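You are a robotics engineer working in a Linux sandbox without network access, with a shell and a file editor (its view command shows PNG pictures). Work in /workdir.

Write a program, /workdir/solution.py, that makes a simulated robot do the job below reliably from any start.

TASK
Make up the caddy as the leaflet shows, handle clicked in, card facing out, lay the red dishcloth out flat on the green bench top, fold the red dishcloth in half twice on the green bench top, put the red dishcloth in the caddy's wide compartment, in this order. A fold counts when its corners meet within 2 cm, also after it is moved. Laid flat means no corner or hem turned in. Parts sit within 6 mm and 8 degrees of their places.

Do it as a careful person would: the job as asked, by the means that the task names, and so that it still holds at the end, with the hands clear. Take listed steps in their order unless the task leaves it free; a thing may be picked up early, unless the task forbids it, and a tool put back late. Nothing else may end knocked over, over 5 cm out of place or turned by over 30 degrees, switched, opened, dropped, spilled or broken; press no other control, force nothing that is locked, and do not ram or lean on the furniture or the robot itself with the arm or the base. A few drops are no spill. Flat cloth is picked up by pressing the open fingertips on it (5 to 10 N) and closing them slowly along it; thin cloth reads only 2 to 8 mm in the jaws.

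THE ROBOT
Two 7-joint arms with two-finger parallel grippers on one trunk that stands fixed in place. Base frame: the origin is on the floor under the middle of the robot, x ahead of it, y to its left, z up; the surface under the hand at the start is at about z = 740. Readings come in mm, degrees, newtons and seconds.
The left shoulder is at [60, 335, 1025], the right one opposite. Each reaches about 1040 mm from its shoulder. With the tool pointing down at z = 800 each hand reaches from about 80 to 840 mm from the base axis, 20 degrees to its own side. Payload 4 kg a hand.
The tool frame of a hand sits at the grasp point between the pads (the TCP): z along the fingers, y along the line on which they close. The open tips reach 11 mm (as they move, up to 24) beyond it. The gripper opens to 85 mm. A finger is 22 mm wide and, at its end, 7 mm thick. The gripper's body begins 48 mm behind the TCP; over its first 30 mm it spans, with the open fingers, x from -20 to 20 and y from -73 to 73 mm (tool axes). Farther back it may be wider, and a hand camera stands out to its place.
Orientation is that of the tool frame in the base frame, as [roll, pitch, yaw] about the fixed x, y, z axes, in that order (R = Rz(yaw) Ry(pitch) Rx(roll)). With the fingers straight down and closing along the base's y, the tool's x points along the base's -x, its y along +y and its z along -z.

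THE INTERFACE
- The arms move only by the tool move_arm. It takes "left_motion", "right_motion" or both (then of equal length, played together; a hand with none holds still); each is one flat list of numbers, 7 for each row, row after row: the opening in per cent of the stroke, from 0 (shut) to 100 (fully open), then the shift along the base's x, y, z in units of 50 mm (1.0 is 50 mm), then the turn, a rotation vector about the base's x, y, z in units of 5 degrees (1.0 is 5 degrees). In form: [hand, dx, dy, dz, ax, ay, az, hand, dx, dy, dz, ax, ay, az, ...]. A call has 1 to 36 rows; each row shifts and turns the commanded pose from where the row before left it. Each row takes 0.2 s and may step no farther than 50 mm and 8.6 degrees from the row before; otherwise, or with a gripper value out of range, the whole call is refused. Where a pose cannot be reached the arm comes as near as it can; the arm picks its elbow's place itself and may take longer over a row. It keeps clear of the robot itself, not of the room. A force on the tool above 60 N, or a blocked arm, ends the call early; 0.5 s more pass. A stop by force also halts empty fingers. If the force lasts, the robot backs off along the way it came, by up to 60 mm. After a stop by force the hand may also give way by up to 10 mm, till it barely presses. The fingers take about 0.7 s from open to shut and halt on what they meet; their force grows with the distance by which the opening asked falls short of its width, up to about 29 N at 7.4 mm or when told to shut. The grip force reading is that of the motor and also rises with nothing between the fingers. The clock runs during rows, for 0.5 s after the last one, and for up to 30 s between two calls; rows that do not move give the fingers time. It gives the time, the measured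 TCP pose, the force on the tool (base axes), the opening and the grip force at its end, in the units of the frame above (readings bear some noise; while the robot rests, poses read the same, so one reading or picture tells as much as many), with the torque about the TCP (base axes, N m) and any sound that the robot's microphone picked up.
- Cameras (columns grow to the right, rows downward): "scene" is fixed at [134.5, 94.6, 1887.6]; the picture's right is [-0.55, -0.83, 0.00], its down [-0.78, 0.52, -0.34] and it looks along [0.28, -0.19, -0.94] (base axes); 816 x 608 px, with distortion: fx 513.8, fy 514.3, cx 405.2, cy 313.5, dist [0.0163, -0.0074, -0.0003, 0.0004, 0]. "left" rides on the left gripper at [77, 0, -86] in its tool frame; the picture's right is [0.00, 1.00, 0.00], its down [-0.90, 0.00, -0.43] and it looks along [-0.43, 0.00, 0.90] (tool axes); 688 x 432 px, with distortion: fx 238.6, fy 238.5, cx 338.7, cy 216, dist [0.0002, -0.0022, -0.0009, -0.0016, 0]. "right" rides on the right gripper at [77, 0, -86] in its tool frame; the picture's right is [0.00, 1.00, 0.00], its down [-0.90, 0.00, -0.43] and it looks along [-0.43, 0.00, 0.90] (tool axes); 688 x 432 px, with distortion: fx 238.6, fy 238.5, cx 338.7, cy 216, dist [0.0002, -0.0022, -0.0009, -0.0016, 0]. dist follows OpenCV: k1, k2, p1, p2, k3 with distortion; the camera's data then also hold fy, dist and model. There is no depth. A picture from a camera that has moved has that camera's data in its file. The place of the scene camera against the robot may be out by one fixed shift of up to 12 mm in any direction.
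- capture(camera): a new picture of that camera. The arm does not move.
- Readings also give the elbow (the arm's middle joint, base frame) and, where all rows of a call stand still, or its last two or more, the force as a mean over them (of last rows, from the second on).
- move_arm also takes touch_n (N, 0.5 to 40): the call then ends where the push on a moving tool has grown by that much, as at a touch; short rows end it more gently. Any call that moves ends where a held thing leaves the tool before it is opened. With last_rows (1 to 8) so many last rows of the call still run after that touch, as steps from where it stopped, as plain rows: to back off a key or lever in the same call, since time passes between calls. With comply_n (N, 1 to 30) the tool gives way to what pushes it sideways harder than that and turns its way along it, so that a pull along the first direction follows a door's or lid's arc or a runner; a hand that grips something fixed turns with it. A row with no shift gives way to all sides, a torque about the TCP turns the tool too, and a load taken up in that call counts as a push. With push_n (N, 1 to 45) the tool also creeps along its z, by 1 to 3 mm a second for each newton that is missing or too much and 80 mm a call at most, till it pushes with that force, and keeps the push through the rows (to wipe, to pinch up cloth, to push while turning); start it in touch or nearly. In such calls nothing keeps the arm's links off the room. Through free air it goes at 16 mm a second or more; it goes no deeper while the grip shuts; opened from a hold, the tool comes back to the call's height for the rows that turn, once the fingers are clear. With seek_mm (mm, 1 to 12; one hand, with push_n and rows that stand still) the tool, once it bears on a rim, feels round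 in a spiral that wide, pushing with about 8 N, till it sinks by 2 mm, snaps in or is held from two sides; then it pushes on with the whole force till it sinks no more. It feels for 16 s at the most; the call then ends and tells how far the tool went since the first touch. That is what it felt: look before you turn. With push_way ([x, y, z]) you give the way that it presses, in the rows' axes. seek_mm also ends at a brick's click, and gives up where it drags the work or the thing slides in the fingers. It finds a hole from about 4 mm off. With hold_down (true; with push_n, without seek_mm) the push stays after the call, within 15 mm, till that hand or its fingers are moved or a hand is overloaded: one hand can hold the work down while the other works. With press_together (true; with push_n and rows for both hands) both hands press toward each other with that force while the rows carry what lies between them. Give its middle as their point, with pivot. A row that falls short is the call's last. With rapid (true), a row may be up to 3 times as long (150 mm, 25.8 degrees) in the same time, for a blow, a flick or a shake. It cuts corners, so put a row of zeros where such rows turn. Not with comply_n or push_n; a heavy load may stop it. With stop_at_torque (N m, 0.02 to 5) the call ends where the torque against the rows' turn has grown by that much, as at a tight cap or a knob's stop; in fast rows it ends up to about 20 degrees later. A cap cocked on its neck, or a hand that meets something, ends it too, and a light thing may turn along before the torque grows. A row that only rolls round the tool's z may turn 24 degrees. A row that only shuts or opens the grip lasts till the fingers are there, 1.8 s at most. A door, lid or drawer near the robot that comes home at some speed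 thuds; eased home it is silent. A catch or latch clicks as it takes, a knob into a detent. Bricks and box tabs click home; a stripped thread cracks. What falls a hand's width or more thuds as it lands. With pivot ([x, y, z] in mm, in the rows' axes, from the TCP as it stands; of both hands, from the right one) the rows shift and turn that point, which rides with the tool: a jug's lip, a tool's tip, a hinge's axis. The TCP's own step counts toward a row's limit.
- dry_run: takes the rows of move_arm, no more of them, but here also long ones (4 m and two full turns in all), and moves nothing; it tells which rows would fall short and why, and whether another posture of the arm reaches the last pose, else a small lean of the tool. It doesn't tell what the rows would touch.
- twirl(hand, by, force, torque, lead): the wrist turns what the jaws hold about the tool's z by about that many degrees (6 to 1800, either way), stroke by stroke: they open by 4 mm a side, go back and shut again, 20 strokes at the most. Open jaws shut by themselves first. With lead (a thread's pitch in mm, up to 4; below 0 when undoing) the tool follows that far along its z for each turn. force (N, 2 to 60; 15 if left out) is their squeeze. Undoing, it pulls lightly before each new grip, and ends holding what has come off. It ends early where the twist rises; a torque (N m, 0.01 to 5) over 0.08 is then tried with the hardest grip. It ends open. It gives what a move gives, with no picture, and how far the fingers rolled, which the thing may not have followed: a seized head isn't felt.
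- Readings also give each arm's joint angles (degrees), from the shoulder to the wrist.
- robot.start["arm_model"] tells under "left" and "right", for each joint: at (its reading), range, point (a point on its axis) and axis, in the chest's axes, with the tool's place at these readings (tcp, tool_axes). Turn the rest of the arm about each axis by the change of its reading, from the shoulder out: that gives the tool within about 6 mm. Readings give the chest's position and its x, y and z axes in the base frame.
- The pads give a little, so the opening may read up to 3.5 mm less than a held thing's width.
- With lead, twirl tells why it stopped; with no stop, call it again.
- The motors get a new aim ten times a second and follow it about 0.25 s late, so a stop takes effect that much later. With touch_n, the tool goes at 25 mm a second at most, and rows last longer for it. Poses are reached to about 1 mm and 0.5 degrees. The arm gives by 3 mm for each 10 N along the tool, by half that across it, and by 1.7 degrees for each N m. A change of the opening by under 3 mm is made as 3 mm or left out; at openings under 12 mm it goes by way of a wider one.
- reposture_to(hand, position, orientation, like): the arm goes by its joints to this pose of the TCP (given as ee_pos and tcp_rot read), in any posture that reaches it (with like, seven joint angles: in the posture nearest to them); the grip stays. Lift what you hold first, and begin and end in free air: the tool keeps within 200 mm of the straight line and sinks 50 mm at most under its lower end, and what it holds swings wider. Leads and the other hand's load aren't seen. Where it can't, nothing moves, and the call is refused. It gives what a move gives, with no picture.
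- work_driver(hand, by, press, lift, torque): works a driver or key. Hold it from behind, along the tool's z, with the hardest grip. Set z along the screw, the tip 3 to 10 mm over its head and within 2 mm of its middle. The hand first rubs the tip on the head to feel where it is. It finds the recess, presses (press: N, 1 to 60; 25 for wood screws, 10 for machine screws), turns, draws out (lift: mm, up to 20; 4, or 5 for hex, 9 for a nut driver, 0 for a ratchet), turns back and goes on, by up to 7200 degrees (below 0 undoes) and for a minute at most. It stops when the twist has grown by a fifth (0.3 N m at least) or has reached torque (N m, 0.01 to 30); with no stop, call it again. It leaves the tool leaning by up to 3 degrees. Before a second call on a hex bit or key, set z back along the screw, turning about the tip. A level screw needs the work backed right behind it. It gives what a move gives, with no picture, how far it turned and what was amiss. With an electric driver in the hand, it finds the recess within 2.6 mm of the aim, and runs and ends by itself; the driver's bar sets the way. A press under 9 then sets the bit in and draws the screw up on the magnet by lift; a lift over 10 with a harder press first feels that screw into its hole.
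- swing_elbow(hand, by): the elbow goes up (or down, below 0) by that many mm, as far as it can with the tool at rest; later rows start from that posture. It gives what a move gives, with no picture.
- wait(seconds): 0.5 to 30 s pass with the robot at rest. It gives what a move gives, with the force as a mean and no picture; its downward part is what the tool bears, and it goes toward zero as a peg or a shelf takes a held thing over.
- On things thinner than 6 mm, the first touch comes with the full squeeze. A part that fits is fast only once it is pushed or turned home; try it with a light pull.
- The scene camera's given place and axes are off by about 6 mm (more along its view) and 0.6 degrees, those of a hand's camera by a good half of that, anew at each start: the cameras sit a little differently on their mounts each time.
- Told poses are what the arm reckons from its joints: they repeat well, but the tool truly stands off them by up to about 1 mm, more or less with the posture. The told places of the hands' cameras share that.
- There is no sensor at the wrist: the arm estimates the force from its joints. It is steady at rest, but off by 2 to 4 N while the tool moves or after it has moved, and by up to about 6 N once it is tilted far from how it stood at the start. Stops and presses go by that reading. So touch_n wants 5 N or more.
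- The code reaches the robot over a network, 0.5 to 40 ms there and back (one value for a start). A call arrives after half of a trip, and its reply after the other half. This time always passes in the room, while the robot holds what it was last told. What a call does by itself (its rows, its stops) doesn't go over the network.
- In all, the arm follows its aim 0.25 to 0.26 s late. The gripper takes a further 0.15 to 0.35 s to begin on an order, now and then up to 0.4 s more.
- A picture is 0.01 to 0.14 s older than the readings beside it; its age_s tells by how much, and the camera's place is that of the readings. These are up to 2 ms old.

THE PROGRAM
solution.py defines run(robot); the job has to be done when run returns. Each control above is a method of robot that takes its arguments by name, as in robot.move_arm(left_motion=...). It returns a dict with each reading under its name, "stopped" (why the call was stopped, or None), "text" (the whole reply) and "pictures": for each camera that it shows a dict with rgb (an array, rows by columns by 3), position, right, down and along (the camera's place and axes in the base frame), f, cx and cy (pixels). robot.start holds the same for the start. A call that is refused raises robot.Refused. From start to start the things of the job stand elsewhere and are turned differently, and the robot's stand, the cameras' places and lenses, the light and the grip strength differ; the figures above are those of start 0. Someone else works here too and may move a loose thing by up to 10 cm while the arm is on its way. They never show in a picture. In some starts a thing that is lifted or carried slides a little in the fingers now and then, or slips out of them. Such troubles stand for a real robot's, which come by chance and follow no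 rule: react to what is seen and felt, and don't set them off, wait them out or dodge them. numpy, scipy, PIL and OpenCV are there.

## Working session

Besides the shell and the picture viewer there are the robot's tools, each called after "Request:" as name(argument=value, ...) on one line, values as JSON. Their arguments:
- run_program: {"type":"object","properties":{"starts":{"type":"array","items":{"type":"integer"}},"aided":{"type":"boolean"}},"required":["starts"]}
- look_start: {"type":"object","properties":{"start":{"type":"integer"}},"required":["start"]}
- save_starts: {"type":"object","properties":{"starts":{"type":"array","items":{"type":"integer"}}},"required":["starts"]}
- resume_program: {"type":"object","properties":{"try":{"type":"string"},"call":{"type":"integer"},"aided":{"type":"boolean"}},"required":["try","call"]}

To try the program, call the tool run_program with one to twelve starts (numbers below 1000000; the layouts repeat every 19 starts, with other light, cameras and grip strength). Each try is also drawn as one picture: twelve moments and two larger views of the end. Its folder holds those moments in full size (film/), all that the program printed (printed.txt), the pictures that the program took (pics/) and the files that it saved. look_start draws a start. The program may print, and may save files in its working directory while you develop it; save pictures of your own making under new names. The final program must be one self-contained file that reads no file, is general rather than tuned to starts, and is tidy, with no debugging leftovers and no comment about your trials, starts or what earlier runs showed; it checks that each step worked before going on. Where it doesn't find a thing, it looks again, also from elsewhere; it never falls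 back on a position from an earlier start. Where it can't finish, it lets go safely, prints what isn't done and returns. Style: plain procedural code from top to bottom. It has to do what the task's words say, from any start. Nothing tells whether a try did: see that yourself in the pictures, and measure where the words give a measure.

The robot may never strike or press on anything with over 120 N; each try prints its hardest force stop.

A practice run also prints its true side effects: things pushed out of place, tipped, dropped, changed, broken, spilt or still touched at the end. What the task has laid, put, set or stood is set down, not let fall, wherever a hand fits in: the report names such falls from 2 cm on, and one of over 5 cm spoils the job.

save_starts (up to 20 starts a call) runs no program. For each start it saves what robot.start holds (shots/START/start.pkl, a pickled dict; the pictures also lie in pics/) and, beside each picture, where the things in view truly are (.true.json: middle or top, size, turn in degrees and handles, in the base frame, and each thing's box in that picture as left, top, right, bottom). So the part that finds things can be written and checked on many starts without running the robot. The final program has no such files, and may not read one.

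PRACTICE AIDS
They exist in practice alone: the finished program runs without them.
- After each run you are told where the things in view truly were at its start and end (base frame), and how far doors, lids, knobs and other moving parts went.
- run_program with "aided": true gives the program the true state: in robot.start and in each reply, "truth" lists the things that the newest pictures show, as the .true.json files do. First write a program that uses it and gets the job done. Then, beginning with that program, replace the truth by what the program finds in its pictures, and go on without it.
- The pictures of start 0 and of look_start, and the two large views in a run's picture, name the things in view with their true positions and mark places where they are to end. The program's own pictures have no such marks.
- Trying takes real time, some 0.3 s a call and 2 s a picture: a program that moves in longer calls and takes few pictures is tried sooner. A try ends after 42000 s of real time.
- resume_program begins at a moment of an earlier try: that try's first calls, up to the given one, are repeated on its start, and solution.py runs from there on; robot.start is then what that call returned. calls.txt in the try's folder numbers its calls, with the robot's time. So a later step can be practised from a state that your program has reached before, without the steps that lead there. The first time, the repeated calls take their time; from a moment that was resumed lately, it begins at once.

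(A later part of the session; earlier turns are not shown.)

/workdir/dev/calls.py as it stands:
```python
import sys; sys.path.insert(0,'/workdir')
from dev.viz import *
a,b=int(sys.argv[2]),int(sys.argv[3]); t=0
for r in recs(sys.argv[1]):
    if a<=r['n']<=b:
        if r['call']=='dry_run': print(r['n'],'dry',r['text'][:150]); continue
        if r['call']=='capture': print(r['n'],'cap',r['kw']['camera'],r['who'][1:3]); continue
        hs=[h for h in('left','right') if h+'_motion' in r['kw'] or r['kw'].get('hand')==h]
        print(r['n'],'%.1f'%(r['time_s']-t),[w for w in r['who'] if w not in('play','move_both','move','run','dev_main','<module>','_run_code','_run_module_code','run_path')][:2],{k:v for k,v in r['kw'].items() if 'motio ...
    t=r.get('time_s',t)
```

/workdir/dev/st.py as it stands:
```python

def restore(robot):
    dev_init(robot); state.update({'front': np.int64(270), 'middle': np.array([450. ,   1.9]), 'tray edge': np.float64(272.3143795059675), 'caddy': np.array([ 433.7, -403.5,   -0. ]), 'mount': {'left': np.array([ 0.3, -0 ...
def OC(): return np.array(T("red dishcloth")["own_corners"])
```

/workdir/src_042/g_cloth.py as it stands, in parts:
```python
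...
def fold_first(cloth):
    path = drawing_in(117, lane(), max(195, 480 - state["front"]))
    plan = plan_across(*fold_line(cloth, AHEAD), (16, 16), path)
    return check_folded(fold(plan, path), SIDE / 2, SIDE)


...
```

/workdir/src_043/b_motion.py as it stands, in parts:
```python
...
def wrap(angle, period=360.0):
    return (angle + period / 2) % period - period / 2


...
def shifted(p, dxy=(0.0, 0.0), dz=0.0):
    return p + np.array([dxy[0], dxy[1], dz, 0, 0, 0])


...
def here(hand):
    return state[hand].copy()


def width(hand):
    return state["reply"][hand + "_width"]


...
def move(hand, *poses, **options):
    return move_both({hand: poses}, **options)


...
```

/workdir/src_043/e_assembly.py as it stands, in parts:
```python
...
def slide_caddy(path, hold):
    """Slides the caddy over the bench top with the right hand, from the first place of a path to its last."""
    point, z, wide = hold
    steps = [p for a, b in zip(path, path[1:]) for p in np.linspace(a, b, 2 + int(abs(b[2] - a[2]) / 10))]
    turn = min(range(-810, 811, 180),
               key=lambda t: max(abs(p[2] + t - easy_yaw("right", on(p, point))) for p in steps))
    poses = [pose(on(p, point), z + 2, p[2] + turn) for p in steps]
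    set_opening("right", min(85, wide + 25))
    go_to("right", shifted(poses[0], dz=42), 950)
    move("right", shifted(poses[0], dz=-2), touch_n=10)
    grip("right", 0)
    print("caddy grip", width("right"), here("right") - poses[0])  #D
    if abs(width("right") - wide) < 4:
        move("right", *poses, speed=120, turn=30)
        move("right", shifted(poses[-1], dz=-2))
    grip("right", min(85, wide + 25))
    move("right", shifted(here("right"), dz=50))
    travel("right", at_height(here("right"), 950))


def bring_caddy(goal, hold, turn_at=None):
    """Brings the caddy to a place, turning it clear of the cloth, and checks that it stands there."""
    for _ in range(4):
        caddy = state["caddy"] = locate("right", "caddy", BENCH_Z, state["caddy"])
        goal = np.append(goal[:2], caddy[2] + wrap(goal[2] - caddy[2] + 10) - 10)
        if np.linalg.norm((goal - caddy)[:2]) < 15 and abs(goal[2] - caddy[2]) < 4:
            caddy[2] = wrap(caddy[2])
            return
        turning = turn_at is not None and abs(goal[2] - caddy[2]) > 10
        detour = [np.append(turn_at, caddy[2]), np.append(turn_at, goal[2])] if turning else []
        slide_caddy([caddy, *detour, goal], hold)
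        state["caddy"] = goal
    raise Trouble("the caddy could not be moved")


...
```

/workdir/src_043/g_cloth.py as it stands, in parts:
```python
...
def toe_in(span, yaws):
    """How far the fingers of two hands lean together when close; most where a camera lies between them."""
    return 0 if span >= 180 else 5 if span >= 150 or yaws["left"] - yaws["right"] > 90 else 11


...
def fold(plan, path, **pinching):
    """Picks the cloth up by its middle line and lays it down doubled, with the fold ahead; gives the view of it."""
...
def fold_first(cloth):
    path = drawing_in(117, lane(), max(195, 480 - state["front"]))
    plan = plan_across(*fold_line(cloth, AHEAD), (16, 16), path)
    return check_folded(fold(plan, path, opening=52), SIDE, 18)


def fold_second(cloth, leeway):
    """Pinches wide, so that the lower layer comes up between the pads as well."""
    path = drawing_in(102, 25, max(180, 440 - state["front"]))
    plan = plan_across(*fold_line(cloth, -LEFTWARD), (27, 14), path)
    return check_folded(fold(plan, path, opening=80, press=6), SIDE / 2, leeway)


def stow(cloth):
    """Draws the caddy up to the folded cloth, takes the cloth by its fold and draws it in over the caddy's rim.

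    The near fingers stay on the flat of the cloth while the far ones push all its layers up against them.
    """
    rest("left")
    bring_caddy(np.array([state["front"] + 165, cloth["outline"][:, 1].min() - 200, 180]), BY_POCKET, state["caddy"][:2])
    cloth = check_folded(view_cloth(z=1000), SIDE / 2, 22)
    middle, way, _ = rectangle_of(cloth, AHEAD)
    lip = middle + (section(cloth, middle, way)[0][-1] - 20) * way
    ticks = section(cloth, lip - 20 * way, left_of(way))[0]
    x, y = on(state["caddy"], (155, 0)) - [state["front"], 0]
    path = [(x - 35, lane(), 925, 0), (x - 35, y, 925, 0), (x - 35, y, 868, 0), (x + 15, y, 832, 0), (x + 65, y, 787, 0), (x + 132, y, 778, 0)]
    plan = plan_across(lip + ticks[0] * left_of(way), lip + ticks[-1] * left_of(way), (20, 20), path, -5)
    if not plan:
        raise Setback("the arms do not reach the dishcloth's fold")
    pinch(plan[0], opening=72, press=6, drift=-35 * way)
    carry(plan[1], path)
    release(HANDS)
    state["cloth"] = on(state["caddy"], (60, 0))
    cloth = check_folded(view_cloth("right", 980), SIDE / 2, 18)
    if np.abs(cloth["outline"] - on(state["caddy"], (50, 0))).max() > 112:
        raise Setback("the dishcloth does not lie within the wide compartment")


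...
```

```bash
cd /workdir; cat dev/ed.py; cat dev/common.py; cat dev/devwrap.py | head -80; cat dev/mkstate.py; grep -n "caddy grip\|SETBACK\|Stopped\|SLIPPED" runs/043_start53/printed.txt runs/043_start45/printed.txt runs/043_start51/printed.txt runs/043_start47/printed.txt runs/042_start32/printed.txt | cut -c1-220
```

```text
def sub(f, a, b):
    s=open(f).read(); assert s.count(a)==1, (f,a,s.count(a)); open(f,'w').write(s.replace(a,b))
def cut(f, a, b, new):
    s=open(f).read(); i=s.index(a); j=s.index(b,i) if b else len(s); open(f,'w').write(s[:i]+new+s[j:])
A,B,C,D,E,F,G=['/workdir/src/'+n+'.py' for n in 'a_head b_motion c_camera d_see_parts e_assembly f_see_cloth g_cloth'.split()]


# ======== dev ========
import time as _time, pickle as _pickle, builtins as _b, sys as _sys
np.set_printoptions(precision=1, suppress=True, linewidth=220)
_log = open("log.txt", "w")
def print(*a, **k):
    _b.print("[%d %.1f]" % (_N[0], state.get("reply", {}).get("time_s", 0)), *a, file=_log); _log.flush()
_N = [0]; _REC = []
class _Proxy:
    def __init__(s, r): s.r = r; s.start = r.start; s.Refused = r.Refused; s.truth = {t["name"]: t for t in r.start.get("truth", [])}
    def __getattr__(s, name):
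        f = getattr(s.r, name)
        def call(**kw):
            out = f(**kw); _N[0] += 1
            for t in out.get("truth", []) or []: s.truth[t["name"]] = t
            rec = {k: v for k, v in out.items() if k not in ("pictures",)}
            rec.update(call=name, n=_N[0], kw=kw, wall=_time.time(), who=[fr.f_code.co_name for fr in _frames()])
            if name == "capture":
                p = dict(out["pictures"][kw["camera"]]); cv2.imwrite("p%03d.png" % _N[0], np.ascontiguousarray(p.pop("rgb")[:, :, ::-1])); rec["pic"] = p
            with open("rec.pkl", "ab") as fh: _pickle.dump(rec, fh)
            if out.get("stopped") and "as was asked" not in out["stopped"]: print("STOP", out["stopped"][:110])
            return out
        return call
def _frames():
    f = _sys._getframe(2); o = []
    while f and len(o) < 7: o.append(f); f = f.f_back
    return o
def T(name): return state["robot"].truth.get(name)
def TC():
    c = T("red dishcloth")
    if c:
        oc = np.array(c["own_corners"]); d = [int(np.linalg.norm(oc[i] - oc[j])) for i, j in ((0, 1), (1, 2), (2, 3), (3, 0), (0, 2), (1, 3))]
        print("      cloth", " ".join("%d,%d,%d" % (x, y, z - 740) for x, y, z in oc), "d", d, "open", c["lies_open"])
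def SHOW(cloth):
    if cloth is None: return print("   see: nothing")
    c = T("red dishcloth"); oc = np.array(c["own_corners"]) if c else np.zeros((4, 3))
    def who(k): d = np.linalg.norm(oc[:, :2] - k["tip"], axis=1); return "%d:%.0f/f%.0f" % (d.argmin(), d.min(), k["flaw"])
    print("   see: area %.2f" % (cloth["area"] / SIDE ** 2), "whole" if cloth["whole"] else "CUT", [who(k) for k in cloth["all corners"]], "open", c and c["lies_open"])
def dev_init(robot):
    state.update(robot=robot, step=0, holds={}, mount={c: np.zeros(6) for c in ('left', 'right', 'scene')}, opening={h: (robot.start[h + "_width"] if robot.start[h + "_grasp_force"] < 8 else 0) for h in HANDS}); note(robot.start)
def run(robot):
    import traceback
    try: dev_main(_Proxy(robot))
    except Exception: print(traceback.format_exc()); _b.print("EXC", traceback.format_exc()[-300:])
NAMES = {"insert": "white caddy insert", "handle": "teal caddy handle", "brush": "pot brush", "tub": "scouring powder tub", "bottle": "dish gel bottle", "card": "combo price card", "pad": "green scouring pad", "caddy": "teal caddy", "tray": "caddy parts tray"}
def tplace(name):
    t = T(NAMES[name])
    if not t: return np.full(3, np.nan)
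    p = np.array([*t["centre"][:2], t["yaw"]], float)
    if name == "caddy":
        w = T("caddy's wide compartment"); p[:2] = on(p, (0, -11.5))
        if w: p[:2] = (p[:2] + on(np.array([*w["top"][:2], p[2]]), (-50, 0))) / 2
    return p
def ERR(name, place):
    d = place - tplace(name); d[2] = wrap(d[2]); return d
def TRUE(name):
    t = T(NAMES[name])
    if not t: return None
    c = tplace("caddy"); d = tplace(name) - c
    return np.array([d[:2] @ heading(c[2]), d[:2] @ heading(c[2] + 90), wrap(d[2])]), t["tilt"], t["foot_top_z"]
"""mkstate.py run call -> dev/st.py with the state of that try"""
import sys,re; sys.path.insert(0,'/workdir')
from dev.viz import *
run='runs/'+sys.argv[1].replace('_','_start'); n=int(sys.argv[2])
s=next(l for l in open(run+'/log.txt') if 'STATE' in l).split('STATE ')[1].replace('array','np.array')
c=[tr(r,'red dishcloth') for r in recs(run) if r['n']<=n and tr(r,'red dishcloth')][-1]
open('dev/st.py','w').write('''
def restore(robot):
    dev_init(robot); state.update(%s); state["cloth"] = np.array(%s)
def OC(): return np.array(T("red dishcloth")["own_corners"])
'''%(s.strip(),c['centre'][:2]))
```

```bash
cd /workdir; grep -n "caddy grip\|SETBACK\|Stopped\|SLIPPED\|STOP" runs/043_start53/log.txt | tail -12 | cut -c1-220; echo; tail -30 runs/043_start51/log.txt | cut -c1-200; echo; grep -n -A14 "SLIPPED" runs/042_start32/log.txt | cut -c1-200 | head -40; grep -n "SLIPPED" runs/0{38,42,43}_start*/log.txt | cut -c1-230
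```

```text
7:[21 54.4] caddy grip 15.1 [-0.5  0.3 -2.2 -0.3 -0.1 -0. ]
56:[153 285.5] caddy grip 72.0 [ 0.1 -0.3 -1.5 -0.   0.   0.2]
67:[186 351.0] caddy grip 72.0 [ 0.4  0.6 -1.8  0.3  0.2  0.1]
142:[298 593.4] STOP stopped in row 3 (left hand): the held thing left the tool; the commanded pose is now the measured one
185:[360 725.6] caddy grip 72.0 [-0.8 -0.1 -1.4 -0.1  0.3 -0.1]
204:[386 781.9] SETBACK the dishcloth's corners do not meet
213:[418 848.0] caddy grip 72.0 [ 0.8  0.3 -1.4 -0.   0.1  0.2]
214:[420 859.2] SETBACK the right arm did not get where it was sent
215:[428 876.3] Stopped, as the dishcloth does not stay folded. Not done: putting it in the caddy.

[143 246.7] grip bottle 24.0 [-0.3  0.9  0.6 -0.3  0.  -0.3]
[147 253.0] unmoved 30 30
[150 259.2] seat bottle [ 0.5 -0.3  1.3 -0.  -0.3  0.1] [ 1.2  1.  -0.2] (array([-114. ,  -64.8,    3. ]), 0, [744.0, 873.0])
[153 262.1] home bottle lean 0 (array([-114. ,  -63.8,    3. ]), 0, [744.0, 873.0])
[153 262.1] ===== card
[155 265.7] spot caddy [ 368.2 -260.9  -89.8] 1.00 [-1.5  1.1  0.2]
[157 270.6] spot card [291.3 448.2 -87.6] 1.00 [ 0.3  1.2 -0.6]
[160 275.9] grip card 0.6 [-0.2 -0.5 -0.2  0.1  0.2  0.4]
[164 283.6] unmoved 63 63
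[167 290.5] seat card [-0.2 -0.5 -0.2 -0.1 -0.3  0.2] [2.2 1.9 2.2] (array([  50. , -109.8,    0. ]), 0, [752.0, 807.0])
[170 293.9] home card lean 2 (array([  50. , -109.8,    0. ]), 0, [752.0, 807.0])
[173 301.3] spot caddy [ 369.3 -262.8  -89.8] 1.00 [-0.5 -0.8  0.2]
[176 308.7] caddy grip 72.0 [ 0.2  1.1 -2.5  0.  -0.1  0.1]
[183 322.2] spot caddy [ 369.6 -265.3   -0.2] 1.00 [-1.4 -0.5 -0.2]
[185 325.9] heap [421. -85.] [630. 127.]
[186 328.9] ===== pad
[188 333.6] spot caddy [ 368.9 -264.7   -0.2] 1.00 [-2.1  0.  -0.2]
[190 338.4] spot pad [296.2 335.  -87.4] 1.00 [ 0.2 -1.  -0.4]
[193 344.1] grip pad 62.1 [ 0.4 -0.   0.9 -0.   0.2 -0.1]
[196 347.1] STOP stopped in row 6 (left hand): the held thing left the tool; the commanded pose is now the measured one
[197 350.1] SLIPPED [363.2 157.2 943.8 215.   -5.9   0. ] (array([-116. ,  444.8,  128. ]), 90, [740.0, 760.0])
[200 355.7] spot caddy [ 368.8 -264.2   -0.3] 1.00 [-2.2  0.5 -0.3]
[202 359.0] spot pad [357.2 146.7 -61. ] 0.00 [102.2 -33.3 171. ]
[204 360.9] spot pad [488.7  13.6  18.7] 0.50 [ 233.7 -166.4 -109.3]
[206 363.5] spot pad [375.2 161.7 -61. ] 0.00 [120.2 -18.3 171. ]
[208 367.4] spot pad [ 511.    64.7 -123.5] 0.38 [ 256.  -115.3  108.5]
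[210 370.2] spot pad [367.7 164.7 -61. ] 0.00 [112.7 -15.3 171. ]
[212 371.9] spot pad [490.4  13.2   6.6] 0.38 [ 235.4 -166.8 -121.4]
[216 380.9] Stopped, as the pad is not to be seen. Not done: making up the caddy; laying the dishcloth out flat; folding it twice; putting it in the caddy.
[216 380.9] PARTS {'insert': (array([-108. ,    0.7,    0. ]), 0, [744.0, 794.0]), 'handle': (array([-58. ,   0.7,   0. ]), 0, [744.0, 874.0]), 'brush': (array([-114. ,   63.7,   -1. ]), 0, [744.0, 83

runs/038_start28/log.txt:57:[158 290.6] SLIPPED [317.8  60.8 959.1 217.   -6.1  -1.4] (array([-206.9,  341.8,   54. ]), 130, [480.0, 548.0])
runs/038_start30/log.txt:48:[130 250.0] SLIPPED [ 261.  -219.3  869.2   89.7    0.     0.4] (array([  49. , -109.2,   -1. ]), 1, [752.0, 807.0])
runs/042_start31/log.txt:53:[138 247.1] SLIPPED [267.4 535.1 845.7  96.2  -0.    0.1] (array([-635. , -102.2,    6. ]), 0, [746.0, 801.0])
runs/042_start37/log.txt:46:[120 219.3] SLIPPED [356.5 465.  914.   88.9  -0.3  -0.2] (array([-752. ,  -18.2,   -1. ]), 0, [746.0, 875.0])
runs/043_start47/log.txt:53:[140 245.2] SLIPPED [348.9   0.  948.6  88.2  -3.4   0. ] (array([-278. ,  -45.8,   -6. ]), 90, [740.0, 741.0])
runs/043_start49/log.txt:16:[52 104.8] SLIPPED [464.7 443.7 942.2 175.6  15.2  -1.3] (array([-616. ,   85.2,   85. ]), 0, [746.0, 796.0])
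runs/043_start51/log.txt:28:[83 147.4] SLIPPED [526.8 407.5 909.2 272.7   0.1   0.1] (array([-673. ,  156.2,   93. ]), 0, [746.0, 876.0])
runs/043_start51/log.txt:73:[197 350.1] SLIPPED [363.2 157.2 943.8 215.   -5.9   0. ] (array([-116. ,  444.8,  128. ]), 90, [740.0, 760.0])
```

```bash
cd /workdir; sed -n 183,215p runs/043_start53/log.txt | cut -c1-200; python dev/calls.py runs/043_start53 415 421 j | cut -c1-250; grep -n "" runs/043_start45/log.txt | tail -12 | cut -c1-220
```

```text
[354 710.9] juts [np.float64(3.1666666666666643), np.float64(6.166666666666664)]
[357 718.3] spot caddy [ 385.2 -404.8   -0. ] 0.93 [-1.8  0.4 -0. ]
[360 725.6] caddy grip 72.0 [-0.8 -0.1 -1.4 -0.1  0.3 -0.1]
[368 741.8] spot caddy [ 383.6 -263.4 -179.4] 0.93 [-2.4  0.4  0.6]
[371 748.0]    see: area 0.28 whole ['1:204/f4', '0:145/f4', '1:141/f5', '2:2/f5'] open 0.26
[371 748.0] juts [np.float64(4.166666666666664), np.float64(7.166666666666664)]
[371 748.0] FOLDED [155. 157.] 1.11 jut 8.3
[371 748.0]       cloth 310,-54,7 317,-59,1 308,-59,2 308,-55,4 d [10, 9, 4, 3, 7, 10] open 0.26
[371 748.0] juts [np.float64(4.166666666666664), np.float64(7.166666666666664)]
[377 760.5] pinch [('left', array([407.8,  70.8, 767.5, 270.1,  -4.7,  -5.4]), 3.1), ('right', array([408.2, -39.6, 768.5,  90. ,  -4.5,   5.3]), 10.5)]
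[377 760.5]       cloth 321,-64,8 315,-63,1 307,-62,2 306,-58,4 d [9, 8, 4, 16, 15, 10] open 0.2
[378 762.2]    lifted [3.1, 4.4]
[380 765.8] hangs [(array([193.1,  56.5, 924. , 269.9,  -0.4,  -4.9]), 3.1), (array([193.7, -56.3, 924.7,  90.2,  -0. ,   5.1]), 4.4)]
[380 765.8]       cloth 195,-79,77 212,-69,36 209,-81,46 203,-67,55 d [45, 15, 17, 26, 34, 21] open 0.08
[381 770.7] laid [(array([ 361.5, -208.3,  778.8,  270.4,    0.1,   -5.2]), 3.1), (array([ 361.4, -320.4,  779. ,   89.8,   -0.2,    4.7]), 4.8)]
[381 770.7]       cloth 276,-343,10 244,-335,5 252,-343,7 260,-335,9 d [33, 11, 11, 17, 24, 16] open 0.22
[386 781.9]    see: area 0.29 whole [] open 0.27
[386 781.9] juts [np.float64(25.166666666666664), np.float64(5.166666666666664)]
[386 781.9] FOLDED [160.2 159.4] 1.15 jut 25.7
[386 781.9]       cloth 269,-338,10 244,-335,5 252,-343,7 260,-335,9 d [25, 11, 11, 9, 17, 16] open 0.27
[386 781.9] juts [np.float64(25.166666666666664), np.float64(5.166666666666664)]
[386 781.9] SETBACK the dishcloth's corners do not meet
[393 795.0]    see: area 0.29 whole [] open 0.27
[398 804.1] pinch [('right', array([ 323.8, -265.5,  771. ,  180.1,   -0.7,    0.3]), 0.0)]
[398 804.1]       cloth 267,-329,12 244,-334,5 252,-342,7 260,-333,9 d [24, 11, 12, 8, 20, 16] open 0.26
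[399 805.0]    lifted [0.0]
[403 812.1] pinch [('right', array([ 323.8, -263.3,  771.3,  179.9,   -0.6,   -0.2]), 2.1)]
[403 812.1]       cloth 268,-322,11 243,-336,5 251,-344,7 260,-336,9 d [29, 11, 12, 16, 28, 17] open 0.26
[404 813.0]    lifted [2.1]
[415 836.7] spot caddy [ 383.8 -263.5 -179.5] 0.93 [-2.2  0.2  0.5]
[418 848.0] caddy grip 72.0 [ 0.8  0.3 -1.4 -0.   0.1  0.2]
[420 859.2] SETBACK the right arm did not get where it was sent
[428 876.3] Stopped, as the dishcloth does not stay folded. Not done: putting it in the caddy.
415 cap right ['look', 'locate']
416 7.1 ['travel', 'go_to'] {} r n29 [335.2, -385.7, 812.0] w85.3 F[-0.3, 1.2, 0.9] j[-9, 23, 3, 135, -4, 22, 107] 
417 2.3 ['slide_caddy', 'bring_caddy'] {'touch_n': 10} r n2 [335.3, -384.8, 768.4] w85.3 F[0.2, 0.7, 2.6] j[-11, 31, 1, 137, -5, 12, 107] 
418 1.9 ['grip', 'slide_caddy'] {} r n1 [335.6, -384.7, 768.6] w72.0 F[1.1, 1.8, 0.7] j[-11, 31, 2, 137, -5, 12, 107] 
419 6.9 ['slide_caddy', 'bring_caddy'] {} r n20 [282.2, -367.0, 769.9] w72.0 F[-0.8, -0.4, -1.1] j[-57, 70, -86, 145, 82, 72, -26]  right hand out of reach, approached as far as the arm can: row 8 (row 8: joint 4 at its end (1 is at the shoulder); sh
420 4.3 ['slide_caddy', 'bring_caddy'] {} r n19 [453.8, -366.9, 768.7] w72.0 F[0.1, 0.2, -2.1] j[-48, 67, -75, 114, 74, 67, -90] 
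421 1.5 ['travel', 'withdraw'] {} l n5 [420.5, 624.7, 999.8] w60.5 F[-0.4, -0.4, -1.1] j[-28, 24, 16, 86, -6, 72, 16] 
215:[401 817.6] FOLDED [146.6 306.4] 0.97 jut 7.8
216:[401 817.6]       cloth 350,164,8 351,157,3 335,-138,1 337,-125,3 d [8, 295, 13, 289, 302, 282] open 0.47
217:[401 817.6] juts [np.float64(3.1666666666666643), np.float64(7.166666666666664)]
218:[407 831.0] pinch [('left', array([459.4,  18.6, 766.7, 176.4, -10.9,  -1.9]), 3.1), ('right', array([362.1,   5.5, 767.7, 174.9,  10.9,   0.8]), 4.3)]
219:[407 831.0]       cloth 335,124,8 335,120,2 326,-103,1 324,-83,1 d [7, 223, 20, 207, 227, 203] open 0.36
220:[408 831.9]    lifted [3.1, 4.1]
221:[411 838.0] hangs [(array([184.4,  76.8, 897.5, 267.1,   2.7, -11.1]), 3.1), (array([196. , -18.8, 897.7, 266.6,  -2.7,  11.8]), 4.1)]
222:[411 838.0]       cloth 175,-42,20 185,-32,8 189,-41,13 193,-38,41 d [18, 11, 28, 27, 15, 34] open 0.11
223:[412 841.5] SETBACK the left arm did not get where it was sent
224:[413 841.5] STOP stopped in row 7 (right hand): the arm was blocked (hand on the other arm); the commanded pose is now the meas
225:[417 858.4] Stopped, as the left arm did not get where it was sent. Not done: folding it twice; putting it in the caddy.
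226:[417 858.4] PARTS {'insert': (array([-107. ,    0.7,    0. ]), 0, [744.0, 794.0]), 'handle': (array([-58. ,   0.7,   0. ]), 0, [744.0, 874.0]), 'brush': (array([-112. ,   64.8,    0. ]), 0, [744.0, 832.0]), 'tub': (a
```

```bash
cd /workdir; cat dev/pm.py; cat dev/viz.py; python dev/pm.py 3 0.8 043_51:202,204,206,208 043_47:145,147 
```

```text
"""pm.py cols scale run:n[:crop] ..."""
import sys; sys.path.insert(0,'/workdir')
from dev.viz import *
ims=[]
for a in sys.argv[3:]:
    run,ns=a.split(':')[:2]; run='runs/'+run.replace('_','_start')
    for n in ns.split(','):
        im=cv2.imread('%s/p%03d.png'%(run,int(n)))
        if len(a.split(':'))>2: x0,y0,x1,y1=map(int,a.split(':')[2].split(',')); im=np.ascontiguousarray(im[y0:y1,x0:x1])
        ims.append(label(im,a.split(':')[0]+' '+n))
sheet(ims,int(sys.argv[1]),s=float(sys.argv[2]))
import cv2, numpy as np, pickle, glob
def load(f): return pickle.load(open(f,'rb'))['pic']
def bgr(p): return np.ascontiguousarray(p['rgb'][:,:,::-1])
def sheet(ims, cols, out='pics/a.png', s=1.0):
    ims=[cv2.resize(i,None,fx=s,fy=s,interpolation=cv2.INTER_AREA if s<1 else cv2.INTER_CUBIC) if s!=1 else i for i in ims]
    H=max(i.shape[0] for i in ims); W=max(i.shape[1] for i in ims)
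    rows=(len(ims)+cols-1)//cols
    o=np.zeros((rows*H,cols*W,3),np.uint8)
    for k,i in enumerate(ims): o[k//cols*H:k//cols*H+i.shape[0],k%cols*W:k%cols*W+i.shape[1]]=i
    cv2.imwrite(out,o)
def project(p, P):
    d = np.asarray(P, float) - p['position']
    z = d @ p['along']; x = d @ p['right'] / z; y = d @ p['down'] / z
    k1, k2, p1, p2, k3 = p['dist']; r2 = x*x + y*y; g = 1 + k1*r2 + k2*r2*r2
    return np.stack([p['cx'] + p['f']*(x*g + 2*p1*x*y + p2*(r2 + 2*x*x)), p['cy'] + p['fy']*(y*g + p1*(r2 + 2*y*y) + 2*p2*x*y)], -1)
def ortho(p, c, half, z=741, res=1.0, yaw=0):
    """x up, y left"""
    t = np.arange(half, -half, -res); X, Y = np.meshgrid(t, t, indexing='ij')
    a = np.radians(yaw); X, Y = X*np.cos(a) - Y*np.sin(a), X*np.sin(a) + Y*np.cos(a)
    uv = project(p, np.stack([X + c[0], Y + c[1], np.full_like(X, z)], -1)).astype(np.float32)
    return cv2.remap(bgr(p), uv[..., 0], uv[..., 1], cv2.INTER_CUBIC)
def recs(run):
    o = []
    with open(run + '/rec.pkl', 'rb') as f:
        while True:
            try: r = pickle.load(f)
            except EOFError: break
            if 'pic' in r: r['file'] = run + '/p%03d.png' % r['n']
            o.append(r)
    return o
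def pic(r):
    p = dict(r['pic']); p['rgb'] = np.ascontiguousarray(cv2.imread(r['file'])[:, :, ::-1]); p['position']=np.array(p['position'],float); p['free rows']=245; p['axes']=np.stack([p[k] for k in ('right','down','along')],1); return p
def shots(run): return [r for r in recs(run) if 'pic' in r]
def tr(r, name): return next((t for t in r.get('truth', []) if t['name'] == name), None)
def label(im, s): cv2.putText(im, s, (4, 18), 0, .6, (0, 0, 0), 3); cv2.putText(im, s, (4, 18), 0, .6, (0, 255, 255), 1); return im
def lib():
    g = {}; exec(''.join(open(f).read() for f in sorted(glob.glob('/workdir/src/*.py'))), g)
    import types; m = types.ModuleType('m'); m.__dict__.update(g); return m
def planar(p, O, A, B, ra, rb, res=0.25, grid=10):
    """image on the plane O + a A + b B; a to the right, b up"""
    a = np.arange(ra[0], ra[1], res); b = np.arange(rb[1], rb[0], -res); X, Y = np.meshgrid(a, b)
    uv = project(p, np.asarray(O) + X[..., None]*np.asarray(A) + Y[..., None]*np.asarray(B)).astype(np.float32)
    im = cv2.remap(bgr(p), uv[..., 0], uv[..., 1], cv2.INTER_CUBIC)
    if grid:
        for v in range(int(np.ceil(ra[0]/grid))*grid, int(ra[1]), grid):
            x = int((v-ra[0])/res); cv2.line(im, (x, 0), (x, 6), (0, 0, 255), 1)
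            if v % (2*grid) == 0: cv2.putText(im, str(v), (x-10, 18), 0, .38, (0, 0, 255), 1)
            for w in range(int(np.ceil(rb[0]/grid))*grid, int(rb[1]), grid):
                y = int((rb[1]-w)/res); im[min(y, im.shape[0]-1), min(x, im.shape[1]-1)] = (0, 0, 255); 
                cv2.circle(im, (x, y), 1, (0, 0, 255), -1) if v % (2*grid) == 0 and w % (2*grid) == 0 else None
        for w in range(int(np.ceil(rb[0]/grid))*grid, int(rb[1]), grid):
            y = int((rb[1]-w)/res); cv2.line(im, (0, y), (6, y), (0, 0, 255), 1)
            if w % (2*grid) == 0: cv2.putText(im, str(w), (8, y+4), 0, .38, (0, 0, 255), 1)
    return im
def axes2(yaw):
    a = np.radians(yaw); return np.array([np.cos(a), np.sin(a), 0]), np.array([-np.sin(a), np.cos(a), 0])
```

```bash
cd /workdir; ls runs/043_start47/p14*.png runs/042_start32/p*.png | tail -22; grep -n "STOP\|spot pad" runs/042_start32/log.txt | tail -9 | cut -c1-200; sed -n 50,64p runs/043_start47/log.txt | cut -c1-200
```

```text
runs/042_start32/p088.png
runs/042_start32/p097.png
runs/042_start32/p099.png
runs/042_start32/p106.png
runs/042_start32/p114.png
runs/042_start32/p116.png
runs/042_start32/p123.png
runs/042_start32/p131.png
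runs/042_start32/p133.png
runs/042_start32/p140.png
runs/042_start32/p148.png
runs/042_start32/p150.png
runs/042_start32/p157.png
runs/042_start32/p166.png
runs/042_start32/p176.png
runs/042_start32/p178.png
runs/042_start32/p181.png
runs/042_start32/p183.png
runs/043_start47/p143.png
runs/043_start47/p145.png
runs/043_start47/p147.png
runs/043_start47/p149.png
66:[183 330.4] spot pad [295.4 335.6 -87.3] 1.00 [ 0.4  0.6 -0.3]
68:[189 339.2] STOP stopped in row 6 (left hand): the held thing left the tool; the commanded pose is now the measured one
[133 233.4] spot card [289.5 425.7 -95.3] 1.00 [-0.5  0.7 -0.3]
[136 238.8] grip card 0.7 [ 0.5  0.9 -0.1  0.1  0.3 -0. ]
[139 241.2] STOP stopped in row 12 (left hand): the held thing left the tool; the commanded pose is now the measured one
[140 245.2] SLIPPED [348.9   0.  948.6  88.2  -3.4   0. ] (array([-278. ,  -45.8,   -6. ]), 90, [740.0, 741.0])
[143 249.9] spot caddy [ 368.8 -206.4  -90.1] 1.00 [ 1.   0.6 -0.1]
[145 253.6] spot card [259.1 -44.5 -93.9] 0.25 [ -62.9 -115.5    2.1]
[147 255.3] spot card [235.7  57.  -89.7] 0.75 [-86.3 -14.    6.3]
[149 257.9] spot card [216.9  88.7 -89.9] 1.00 [-105.1   17.7    6.1]
[151 259.3] spot card [209.4 109.2 -89.8] 0.75 [-112.6   38.2    6.2]
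[154 264.5] grip card 0.0 [ 0.7  0.7 -0.5 -0.3  0.1 -0.3]
[158 270.6] spot caddy [ 368.6 -206.7  -90. ] 1.00 [ 0.9  0.3 -0. ]
[160 274.6] spot card [206.3 123.4 -89.5] 0.62 [-115.7   52.4    6.5]
[163 279.4] grip card 0.0 [ 0.1  0.1 -0.1  0.   0.1 -0.2]
[167 285.8] spot caddy [ 368.6 -206.4  -90. ] 1.00 [ 0.9  0.6 -0. ]
[169 289.9] spot card [206.6 134.7 -89.6] 0.62 [-115.4   63.7    6.4]
```

```bash
cd /workdir; ls runs/043_start51/p20*; python dev/pm.py 2 0.9 043_51:202,204,208 043_47:145,147,149
```

```text
runs/043_start51/p200.png
runs/043_start51/p202.png
runs/043_start51/p204.png
runs/043_start51/p206.png
runs/043_start51/p208.png
```

View /workdir/pics/a.png

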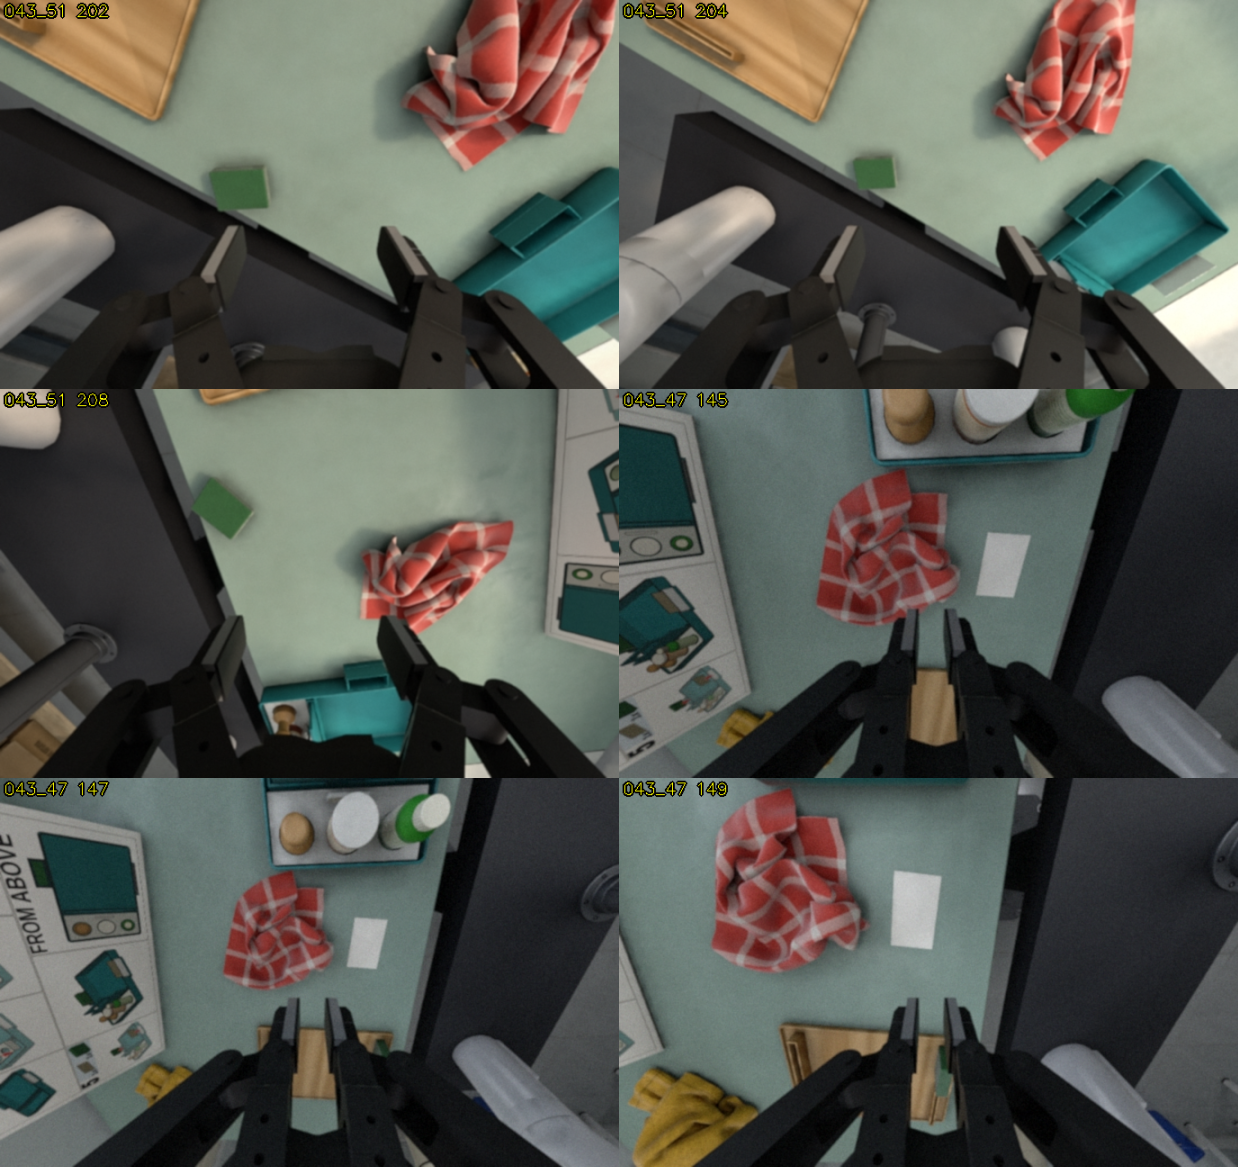

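```bash
cd /workdir; cat > /tmp/p.py <<'EOF'
import sys; sys.path.insert(0,'/workdir')
from dev.ed import *
sub(G, "fold(plan, path, opening=52)", "fold(plan, path)")
sub(G, "opening=80, press=6", "opening=72, press=6")
sub(E, '''    if abs(width("right") - wide) < 4:
        move("right", *poses, speed=120, turn=30)
        move("right", shifted(poses[-1], dz=-2))
''', '''    if abs(width("right") - wide) < 4:
        with suppress(Setback):
            move("right", *poses, speed=120, turn=30)
        move("right", shifted(here("right"), dz=-2))
''')
sub(E, '''        goal = np.append(goal[:2], caddy[2] + wrap(goal[2] - caddy[2] + 10) - 10)
        if np.linalg.norm((goal - caddy)[:2]) < 15 and abs(goal[2] - caddy[2]) < 4:
            caddy[2] = wrap(caddy[2])
            return
''', '''        caddy[2] = wrap(caddy[2] + 90) - 90
        if np.linalg.norm((goal - caddy)[:2]) < 15 and abs(goal[2] - caddy[2]) < 4:
            return
''')
sub(E, '''    """Brings the caddy to a place, turning it clear of the cloth, and checks that it stands there."""''',
 '''    """Brings the caddy to a place, turning it clear of the cloth and with its pocket away from the robot."""''')
sub(G, "cloth[\"outline\"][:, 1].min() - 200, 180])", "cloth[\"outline\"][:, 1].min() - 200, -180])")
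sub(G, '''    return 0 if span >= 180 else 5 if span >= 150 or yaws["left"] - yaws["right"] > 90 else 11
''', '''    return 0 if span >= 180 else 5 if span >= 150 or yaws["left"] - yaws["right"] > 90 else max(11, (148 - span) / 3.5)
''')
open('/tmp/done','w')
EOF
python /tmp/p.py; grep -n "hem \|see:\|flat?\|trail\|second\|SETBACK\|turn over\|unfold\|FLAT\|FOLDED" runs/043_start52/log.txt | cut -c1-190 | tail -42
```

```text
88:[226 434.9] flat? [] 1 10.093198989595724
90:[226 434.9] unfold
91:[226 434.9] trail right [422.2  -7.6] 381.1382994491988 178.6964503396648
96:[236 463.7]    see: area 0.31 whole ['2:2/f2'] open 0.26
97:[236 463.7] SETBACK the dishcloth does not trail
98:[246 482.4]    see: area 0.22 whole ['1:41/f8', '0:62/f8', '0:62/f6'] open 0.21
99:[246 482.4] flat? [100.6 122.2 193.8] 5 18.803556880782658
101:[246 482.4] trail right [529.8  -4.6] 355.3749705460898 237.12101206528996
106:[256 509.0]    see: area 0.35 whole ['3:77/f10'] open 0.27
107:[256 509.0] second 0 [396.7 -31.9] [-1.   0.1] 206.62853948963206
116:[271 544.2]    see: area 0.26 whole ['0:8/f20', '0:43/f26', '1:3/f9'] open 0.24
117:[271 544.2] flat? [] 4 9.343076975115434
119:[271 544.2] unfold
120:[271 544.2] trail left [508.5   1.5] 127.59499451485817 287.32390884387695
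125:[281 568.8]    see: area 0.17 whole [] open 0.16
126:[281 568.8] SETBACK the dishcloth does not trail
127:[291 593.0]    see: area 0.23 whole [] open 0.22
128:[291 593.0] flat? [] 1 7.840727205178201
130:[291 593.0] unfold
131:[291 593.0] trail right [461.8 -25.4] 244.42269049006563 161.4433896515849
136:[301 616.0]    see: area 0.17 whole ['0:34/f11', '0:5/f14'] open 0.17
137:[301 616.0] SETBACK the dishcloth does not trail
138:[311 634.9]    see: area 0.24 CUT [] open 0.22
139:[313 636.4]    see: area 0.24 whole [] open 0.22
140:[313 636.4] flat? [] 1 5.622475709657554
142:[313 636.4] trail right [531.8  -3.7] 242.95278179688503 180.0
147:[323 659.2]    see: area 0.30 whole ['0:6/f9'] open 0.25
148:[323 659.2] second 1 [385.7 -27.2] [ 0.7 -0.7] 211.26882539899066
160:[343 700.0]    see: area 0.54 CUT ['0:8/f17', '3:17/f5'] open 0.51
161:[345 701.5]    see: area 0.54 whole ['0:8/f19', '3:17/f5'] open 0.51
162:[345 701.5] flat? [] 16 26.266987400401103
164:[345 701.5] hem [(array([351. , -33.6]), True), (array([ 542.4, -114.9]), False)] len 247 worth 258 [1. 0.]
173:[363 745.5]    see: area 0.53 whole ['2:63/f28', '0:2/f3', '3:8/f10'] open 0.5
174:[363 745.5] flat? [] 15 13.576169450311749
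176:[363 745.5] hem [(array([328.9, -13.2]), True), (array([526.2, -91.1]), False)] len 218 worth 318 [1. 0.]
184:[380 785.6]    see: area 0.99 CUT ['2:5/f18', '3:6/f10', '1:4/f8', '0:3/f5'] open 0.93
185:[382 787.0]    see: area 0.99 whole ['2:6/f16', '3:7/f9', '1:3/f7', '0:4/f4'] open 0.93
186:[382 787.0] flat? [287.  288.9 393.1] 35 20.261959859734212
188:[382 787.0] hem [(array([297.8, -77.5]), True), (array([555.6, -79.3]), True)] len 260 worth 366 [1. 0.]
196:[399 826.5]    see: area 1.04 whole ['3:7/f5', '0:2/f5', '1:6/f6', '2:6/f16'] open 0.98
197:[399 826.5] flat? [408.3] 36 10.982171988151418
199:[399 826.5] hem [(array([ 296.5, -108. ]), False), (array([ 554.3, -102.1]), True)] len 260 worth 344 [1. 0.]
```

```bash
cd /workdir; cat dev/cz.py; grep -n "hem \|see:\|flat?\|trail\|second\|SETBACK\|turn over\|unfold\|FLAT\|FOLDED" runs/043_start43/log.txt | cut -c1-170 | tail -32
```

```text
"""zoomed plan views: cz.py cols half res run:n,n..."""
import sys; sys.path.insert(0,'/workdir')
from dev.viz import *
from dev.cl import cloth_view
ims=[]
for a in sys.argv[4:]:
    run='runs/'+a.split(':')[0].replace('_','_start'); ns=[int(n) for n in a.split(':')[1].split(',')]
    ims+=[cloth_view(r,float(sys.argv[2]),float(sys.argv[3])) for r in shots(run) if r['n'] in ns]
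sheet(ims,int(sys.argv[1]))
146:[297 577.0] trail right [367.1 -27.2] 91.45613564937307 117.48605406857375
151:[307 598.5]    see: area 0.57 whole [] open 0.5
152:[307 598.5] second 0 [430.7  52.4] [-0.9 -0.5] 289.86094106636943
161:[322 633.8]    see: area 0.55 whole ['3:1/f6', '1:1/f3', '0:0/f10'] open 0.53
162:[322 633.8] flat? [128.7 213.8 289.2] 13 12.681316020472817
164:[322 633.8] hem [(array([378.7, -28.4]), True), (array([ 543.6, -150.2]), True)] len 194 worth 227 [-1. -0.]
172:[339 674.1]    see: area 0.65 whole ['1:2/f5', '2:2/f2'] open 0.62
173:[339 674.1] flat? [295.] 17 18.878548045487413
175:[339 674.1] hem [(array([504.6,  74.6]), True), (array([247.4,  75.2]), True)] len 260 worth 383 [1. 0.]
183:[356 715.5]    see: area 1.02 whole ['0:6/f3', '3:4/f7', '2:4/f7'] open 0.98
184:[356 715.5] flat? [287.2 295.9 415.6] 35 10.56074333689326
186:[356 715.5] hem [(array([283.5, -91.4]), True), (array([ 545.4, -103.8]), True)] len 260 worth 377 [1. 0.]
194:[373 756.1]    see: area 1.04 whole ['2:2/f2', '1:1/f7', '3:0/f5', '0:2/f2'] open 1.0
195:[373 756.1] flat? [291.7] 36 4.9204654318649474
197:[373 756.1] hem [(array([557.1, 110.3]), False), (array([289.9, 102.7]), True)] len 260 worth 353 [1. 0.]
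205:[390 794.3]    see: area 1.02 whole ['0:5/f4', '3:5/f5', '2:4/f7'] open 0.97
206:[390 794.3] flat? [289.6 292.8 416.8] 35 12.666653187063265
208:[390 794.3] hem [(array([286.1, -88.4]), True), (array([ 547.1, -103.2]), True)] len 260 worth 382 [1. 0.]
216:[407 836.1]    see: area 0.96 CUT ['2:2/f4', '1:1/f6', '0:1/f2'] open 0.94
217:[409 837.4]    see: area 0.98 whole ['2:2/f4', '1:1/f7', '3:2/f12', '0:2/f3'] open 0.94
218:[409 837.4] flat? [261.8 285.8 291.9 293.1 385.5 414.4] 34 14.099339847255663
220:[409 837.4] hem [(array([561.7, 109.3]), True), (array([308.3,  56.7]), True)] len 260 worth 380 [1. 0.]
228:[426 876.6]    see: area 1.01 CUT ['0:5/f2', '2:4/f6', '3:2/f8'] open 0.97
229:[428 877.9]    see: area 1.01 whole ['0:5/f2', '2:3/f6', '3:3/f7'] open 0.97
230:[428 877.9] flat? [284.3 293.  417. ] 35 6.201692509185893
232:[429 877.9] turn over
240:[443 909.2]    see: area 0.74 whole ['0:86/f7', '1:11/f6', '3:88/f8', '2:4/f12'] open 0.7
241:[443 909.2] flat? [198.1 203.5 294.7 295.5 356.1 357.8] 23 12.459802686120788
243:[443 909.2] hem [(array([315.8, 130.9]), True), (array([ 315.7, -131.6]), True)] len 260 worth 340 [-1. -0.]
251:[460 948.1]    see: area 0.99 whole ['0:3/f4', '1:6/f9', '3:4/f5', '2:5/f11'] open 0.95
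252:[460 948.1] flat? [268.1 290.4 290.6 290.7 396.7 409. ] 33 12.341780798230022
254:[460 948.1] hem [(array([ 482.2, -111.2]), True), (array([458.8, 150. ]), True)] len 260 worth 384 [1. 0.]
```

```bash
cd /workdir; python dev/cz.py 4 175 1.0 043_43:183,194,205,217,229,251 043_52:185,196; grep -A1 "flat?" runs/043_start43/log.txt | grep cloth | tail -8 | cut -c1-160;  grep -A1 "flat?" runs/043_start52/log.txt | grep cloth | tail -2 | cut -c1-160; sed -n 80,90p runs/043_start52/log.txt | cut -c1-200
```

```text
[339 674.1]       cloth 220,-112,8 227,111,1 523,110,1 436,49,2 d [223, 296, 106, 269, 375, 218] open 0.62
[356 715.5]       cloth 280,161,1 534,139,1 556,-146,1 267,-133,2 d [254, 285, 289, 294, 412, 381] open 0.98
[373 756.1]       cloth 279,-152,1 274,140,1 571,147,1 570,-141,9 d [292, 297, 288, 291, 417, 408] open 1.0
[390 794.3]       cloth 280,162,1 534,143,1 558,-146,1 270,-130,9 d [254, 289, 288, 292, 414, 379] open 0.97
[409 837.4]       cloth 343,-194,1 284,91,1 573,147,1 598,-135,8 d [291, 294, 283, 261, 411, 386] open 0.94
[428 877.9]       cloth 275,141,1 534,139,1 572,-144,6 291,-149,7 d [259, 285, 281, 290, 411, 376] open 0.97
[443 909.2]       cloth 396,147,2 288,142,15 276,-149,1 390,-144,9 d [108, 291, 114, 291, 319, 303] open 0.7
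[460 948.1]       cloth 494,166,2 233,141,12 229,-148,1 522,-125,1 d [262, 289, 293, 292, 410, 392] open 0.95
[382 787.0]       cloth 573,-120,3 280,-118,1 291,167,1 551,163,6 d [293, 285, 260, 283, 402, 390] open 0.93
[399 826.5]       cloth 573,146,3 570,-145,1 280,-144,1 284,143,8 d [291, 290, 287, 289, 412, 405] open 0.98
[207 390.8]    lifted [1.6]
[211 399.0] pinch [('left', array([413. ,  24.6, 768.5, 171.7,   0.4,   0.2]), 4.3)]
[211 399.0]       cloth 409,106,2 413,-59,1 470,-62,10 548,106,1 d [165, 57, 185, 139, 178, 213] open 0.32
[212 399.9]    lifted [4.1]
[213 404.6]       cloth 427,-134,320 340,-150,343 339,-228,218 396,-190,202 d [91, 147, 70, 134, 164, 156] open 0.14
[216 411.8]    see: area 0.28 whole [] open 0.24
[216 411.8] SETBACK the dishcloth does not trail
[226 434.9]    see: area 0.19 whole [] open 0.17
[226 434.9] flat? [] 1 10.093198989595724
[226 434.9]       cloth 486,34,4 368,-1,2 334,-43,1 401,-44,1 d [123, 54, 67, 115, 170, 54] open 0.17
[226 434.9] unfold
```

View /workdir/pics/a.png

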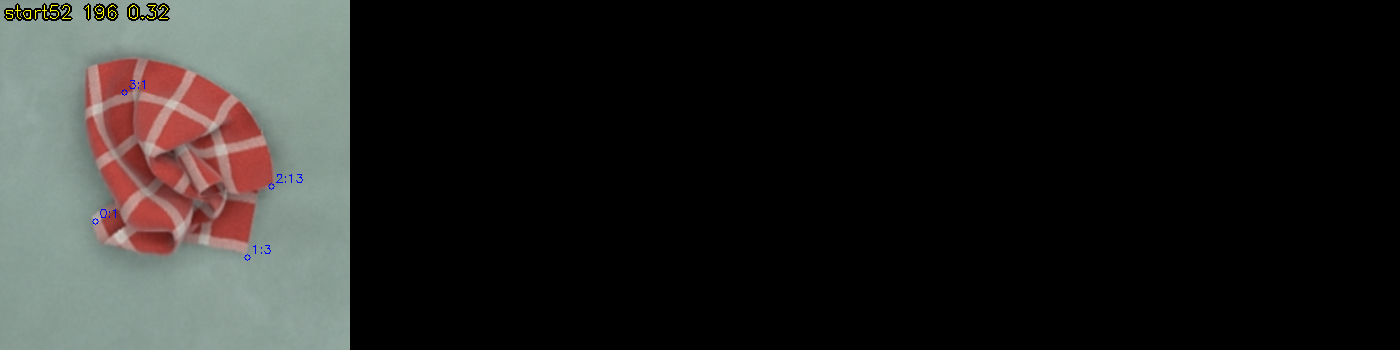

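```bash
cd /workdir; python dev/cz.py 4 175 1.0 043_43:356,373,390,409,428,460 043_52:382,399; sed -n 70,81p runs/043_start52/log.txt | cut -c1-200
```

```text
[193 363.8] PARTS {'insert': (array([-110. ,    1.7,    0. ]), 0, [744.0, 794.0]), 'handle': (array([-58. ,  -0.3,   0. ]), 0, [744.0, 874.0]), 'brush': (array([-116. ,   66.8,    0. ]), 0, [744.0, 83
[196 371.3]    see: area 0.35 whole ['3:41/f8', '1:2/f8'] open 0.32
[196 371.3] flat? [242.3] 6 17.765314917825027
[196 371.3]       cloth 427,140,1 391,-12,3 462,-36,13 556,111,1 d [156, 75, 174, 132, 179, 205] open 0.32
[196 371.3] trail left [411.9  25.7] 171.44713909280225 49.20865333533678
[201 381.0] pinch [('left', array([412.7,  26.6, 767.4, 171.6,   0.3,   0.1]), 0.0)]
[201 381.0]       cloth 423,119,5 393,-35,3 468,-54,10 550,111,1 d [156, 77, 184, 127, 178, 214] open 0.31
[202 381.9]    lifted [0.0]
[206 389.4] pinch [('left', array([413.5,  26.7, 768. , 171.3,   0.2,  -0. ]), 5.7)]
[206 389.4]       cloth 423,119,4 393,-44,2 470,-55,18 551,109,1 d [165, 79, 183, 128, 180, 219] open 0.33
[207 390.8]    lifted [1.6]
[211 399.0] pinch [('left', array([413. ,  24.6, 768.5, 171.7,   0.4,   0.2]), 4.3)]
```

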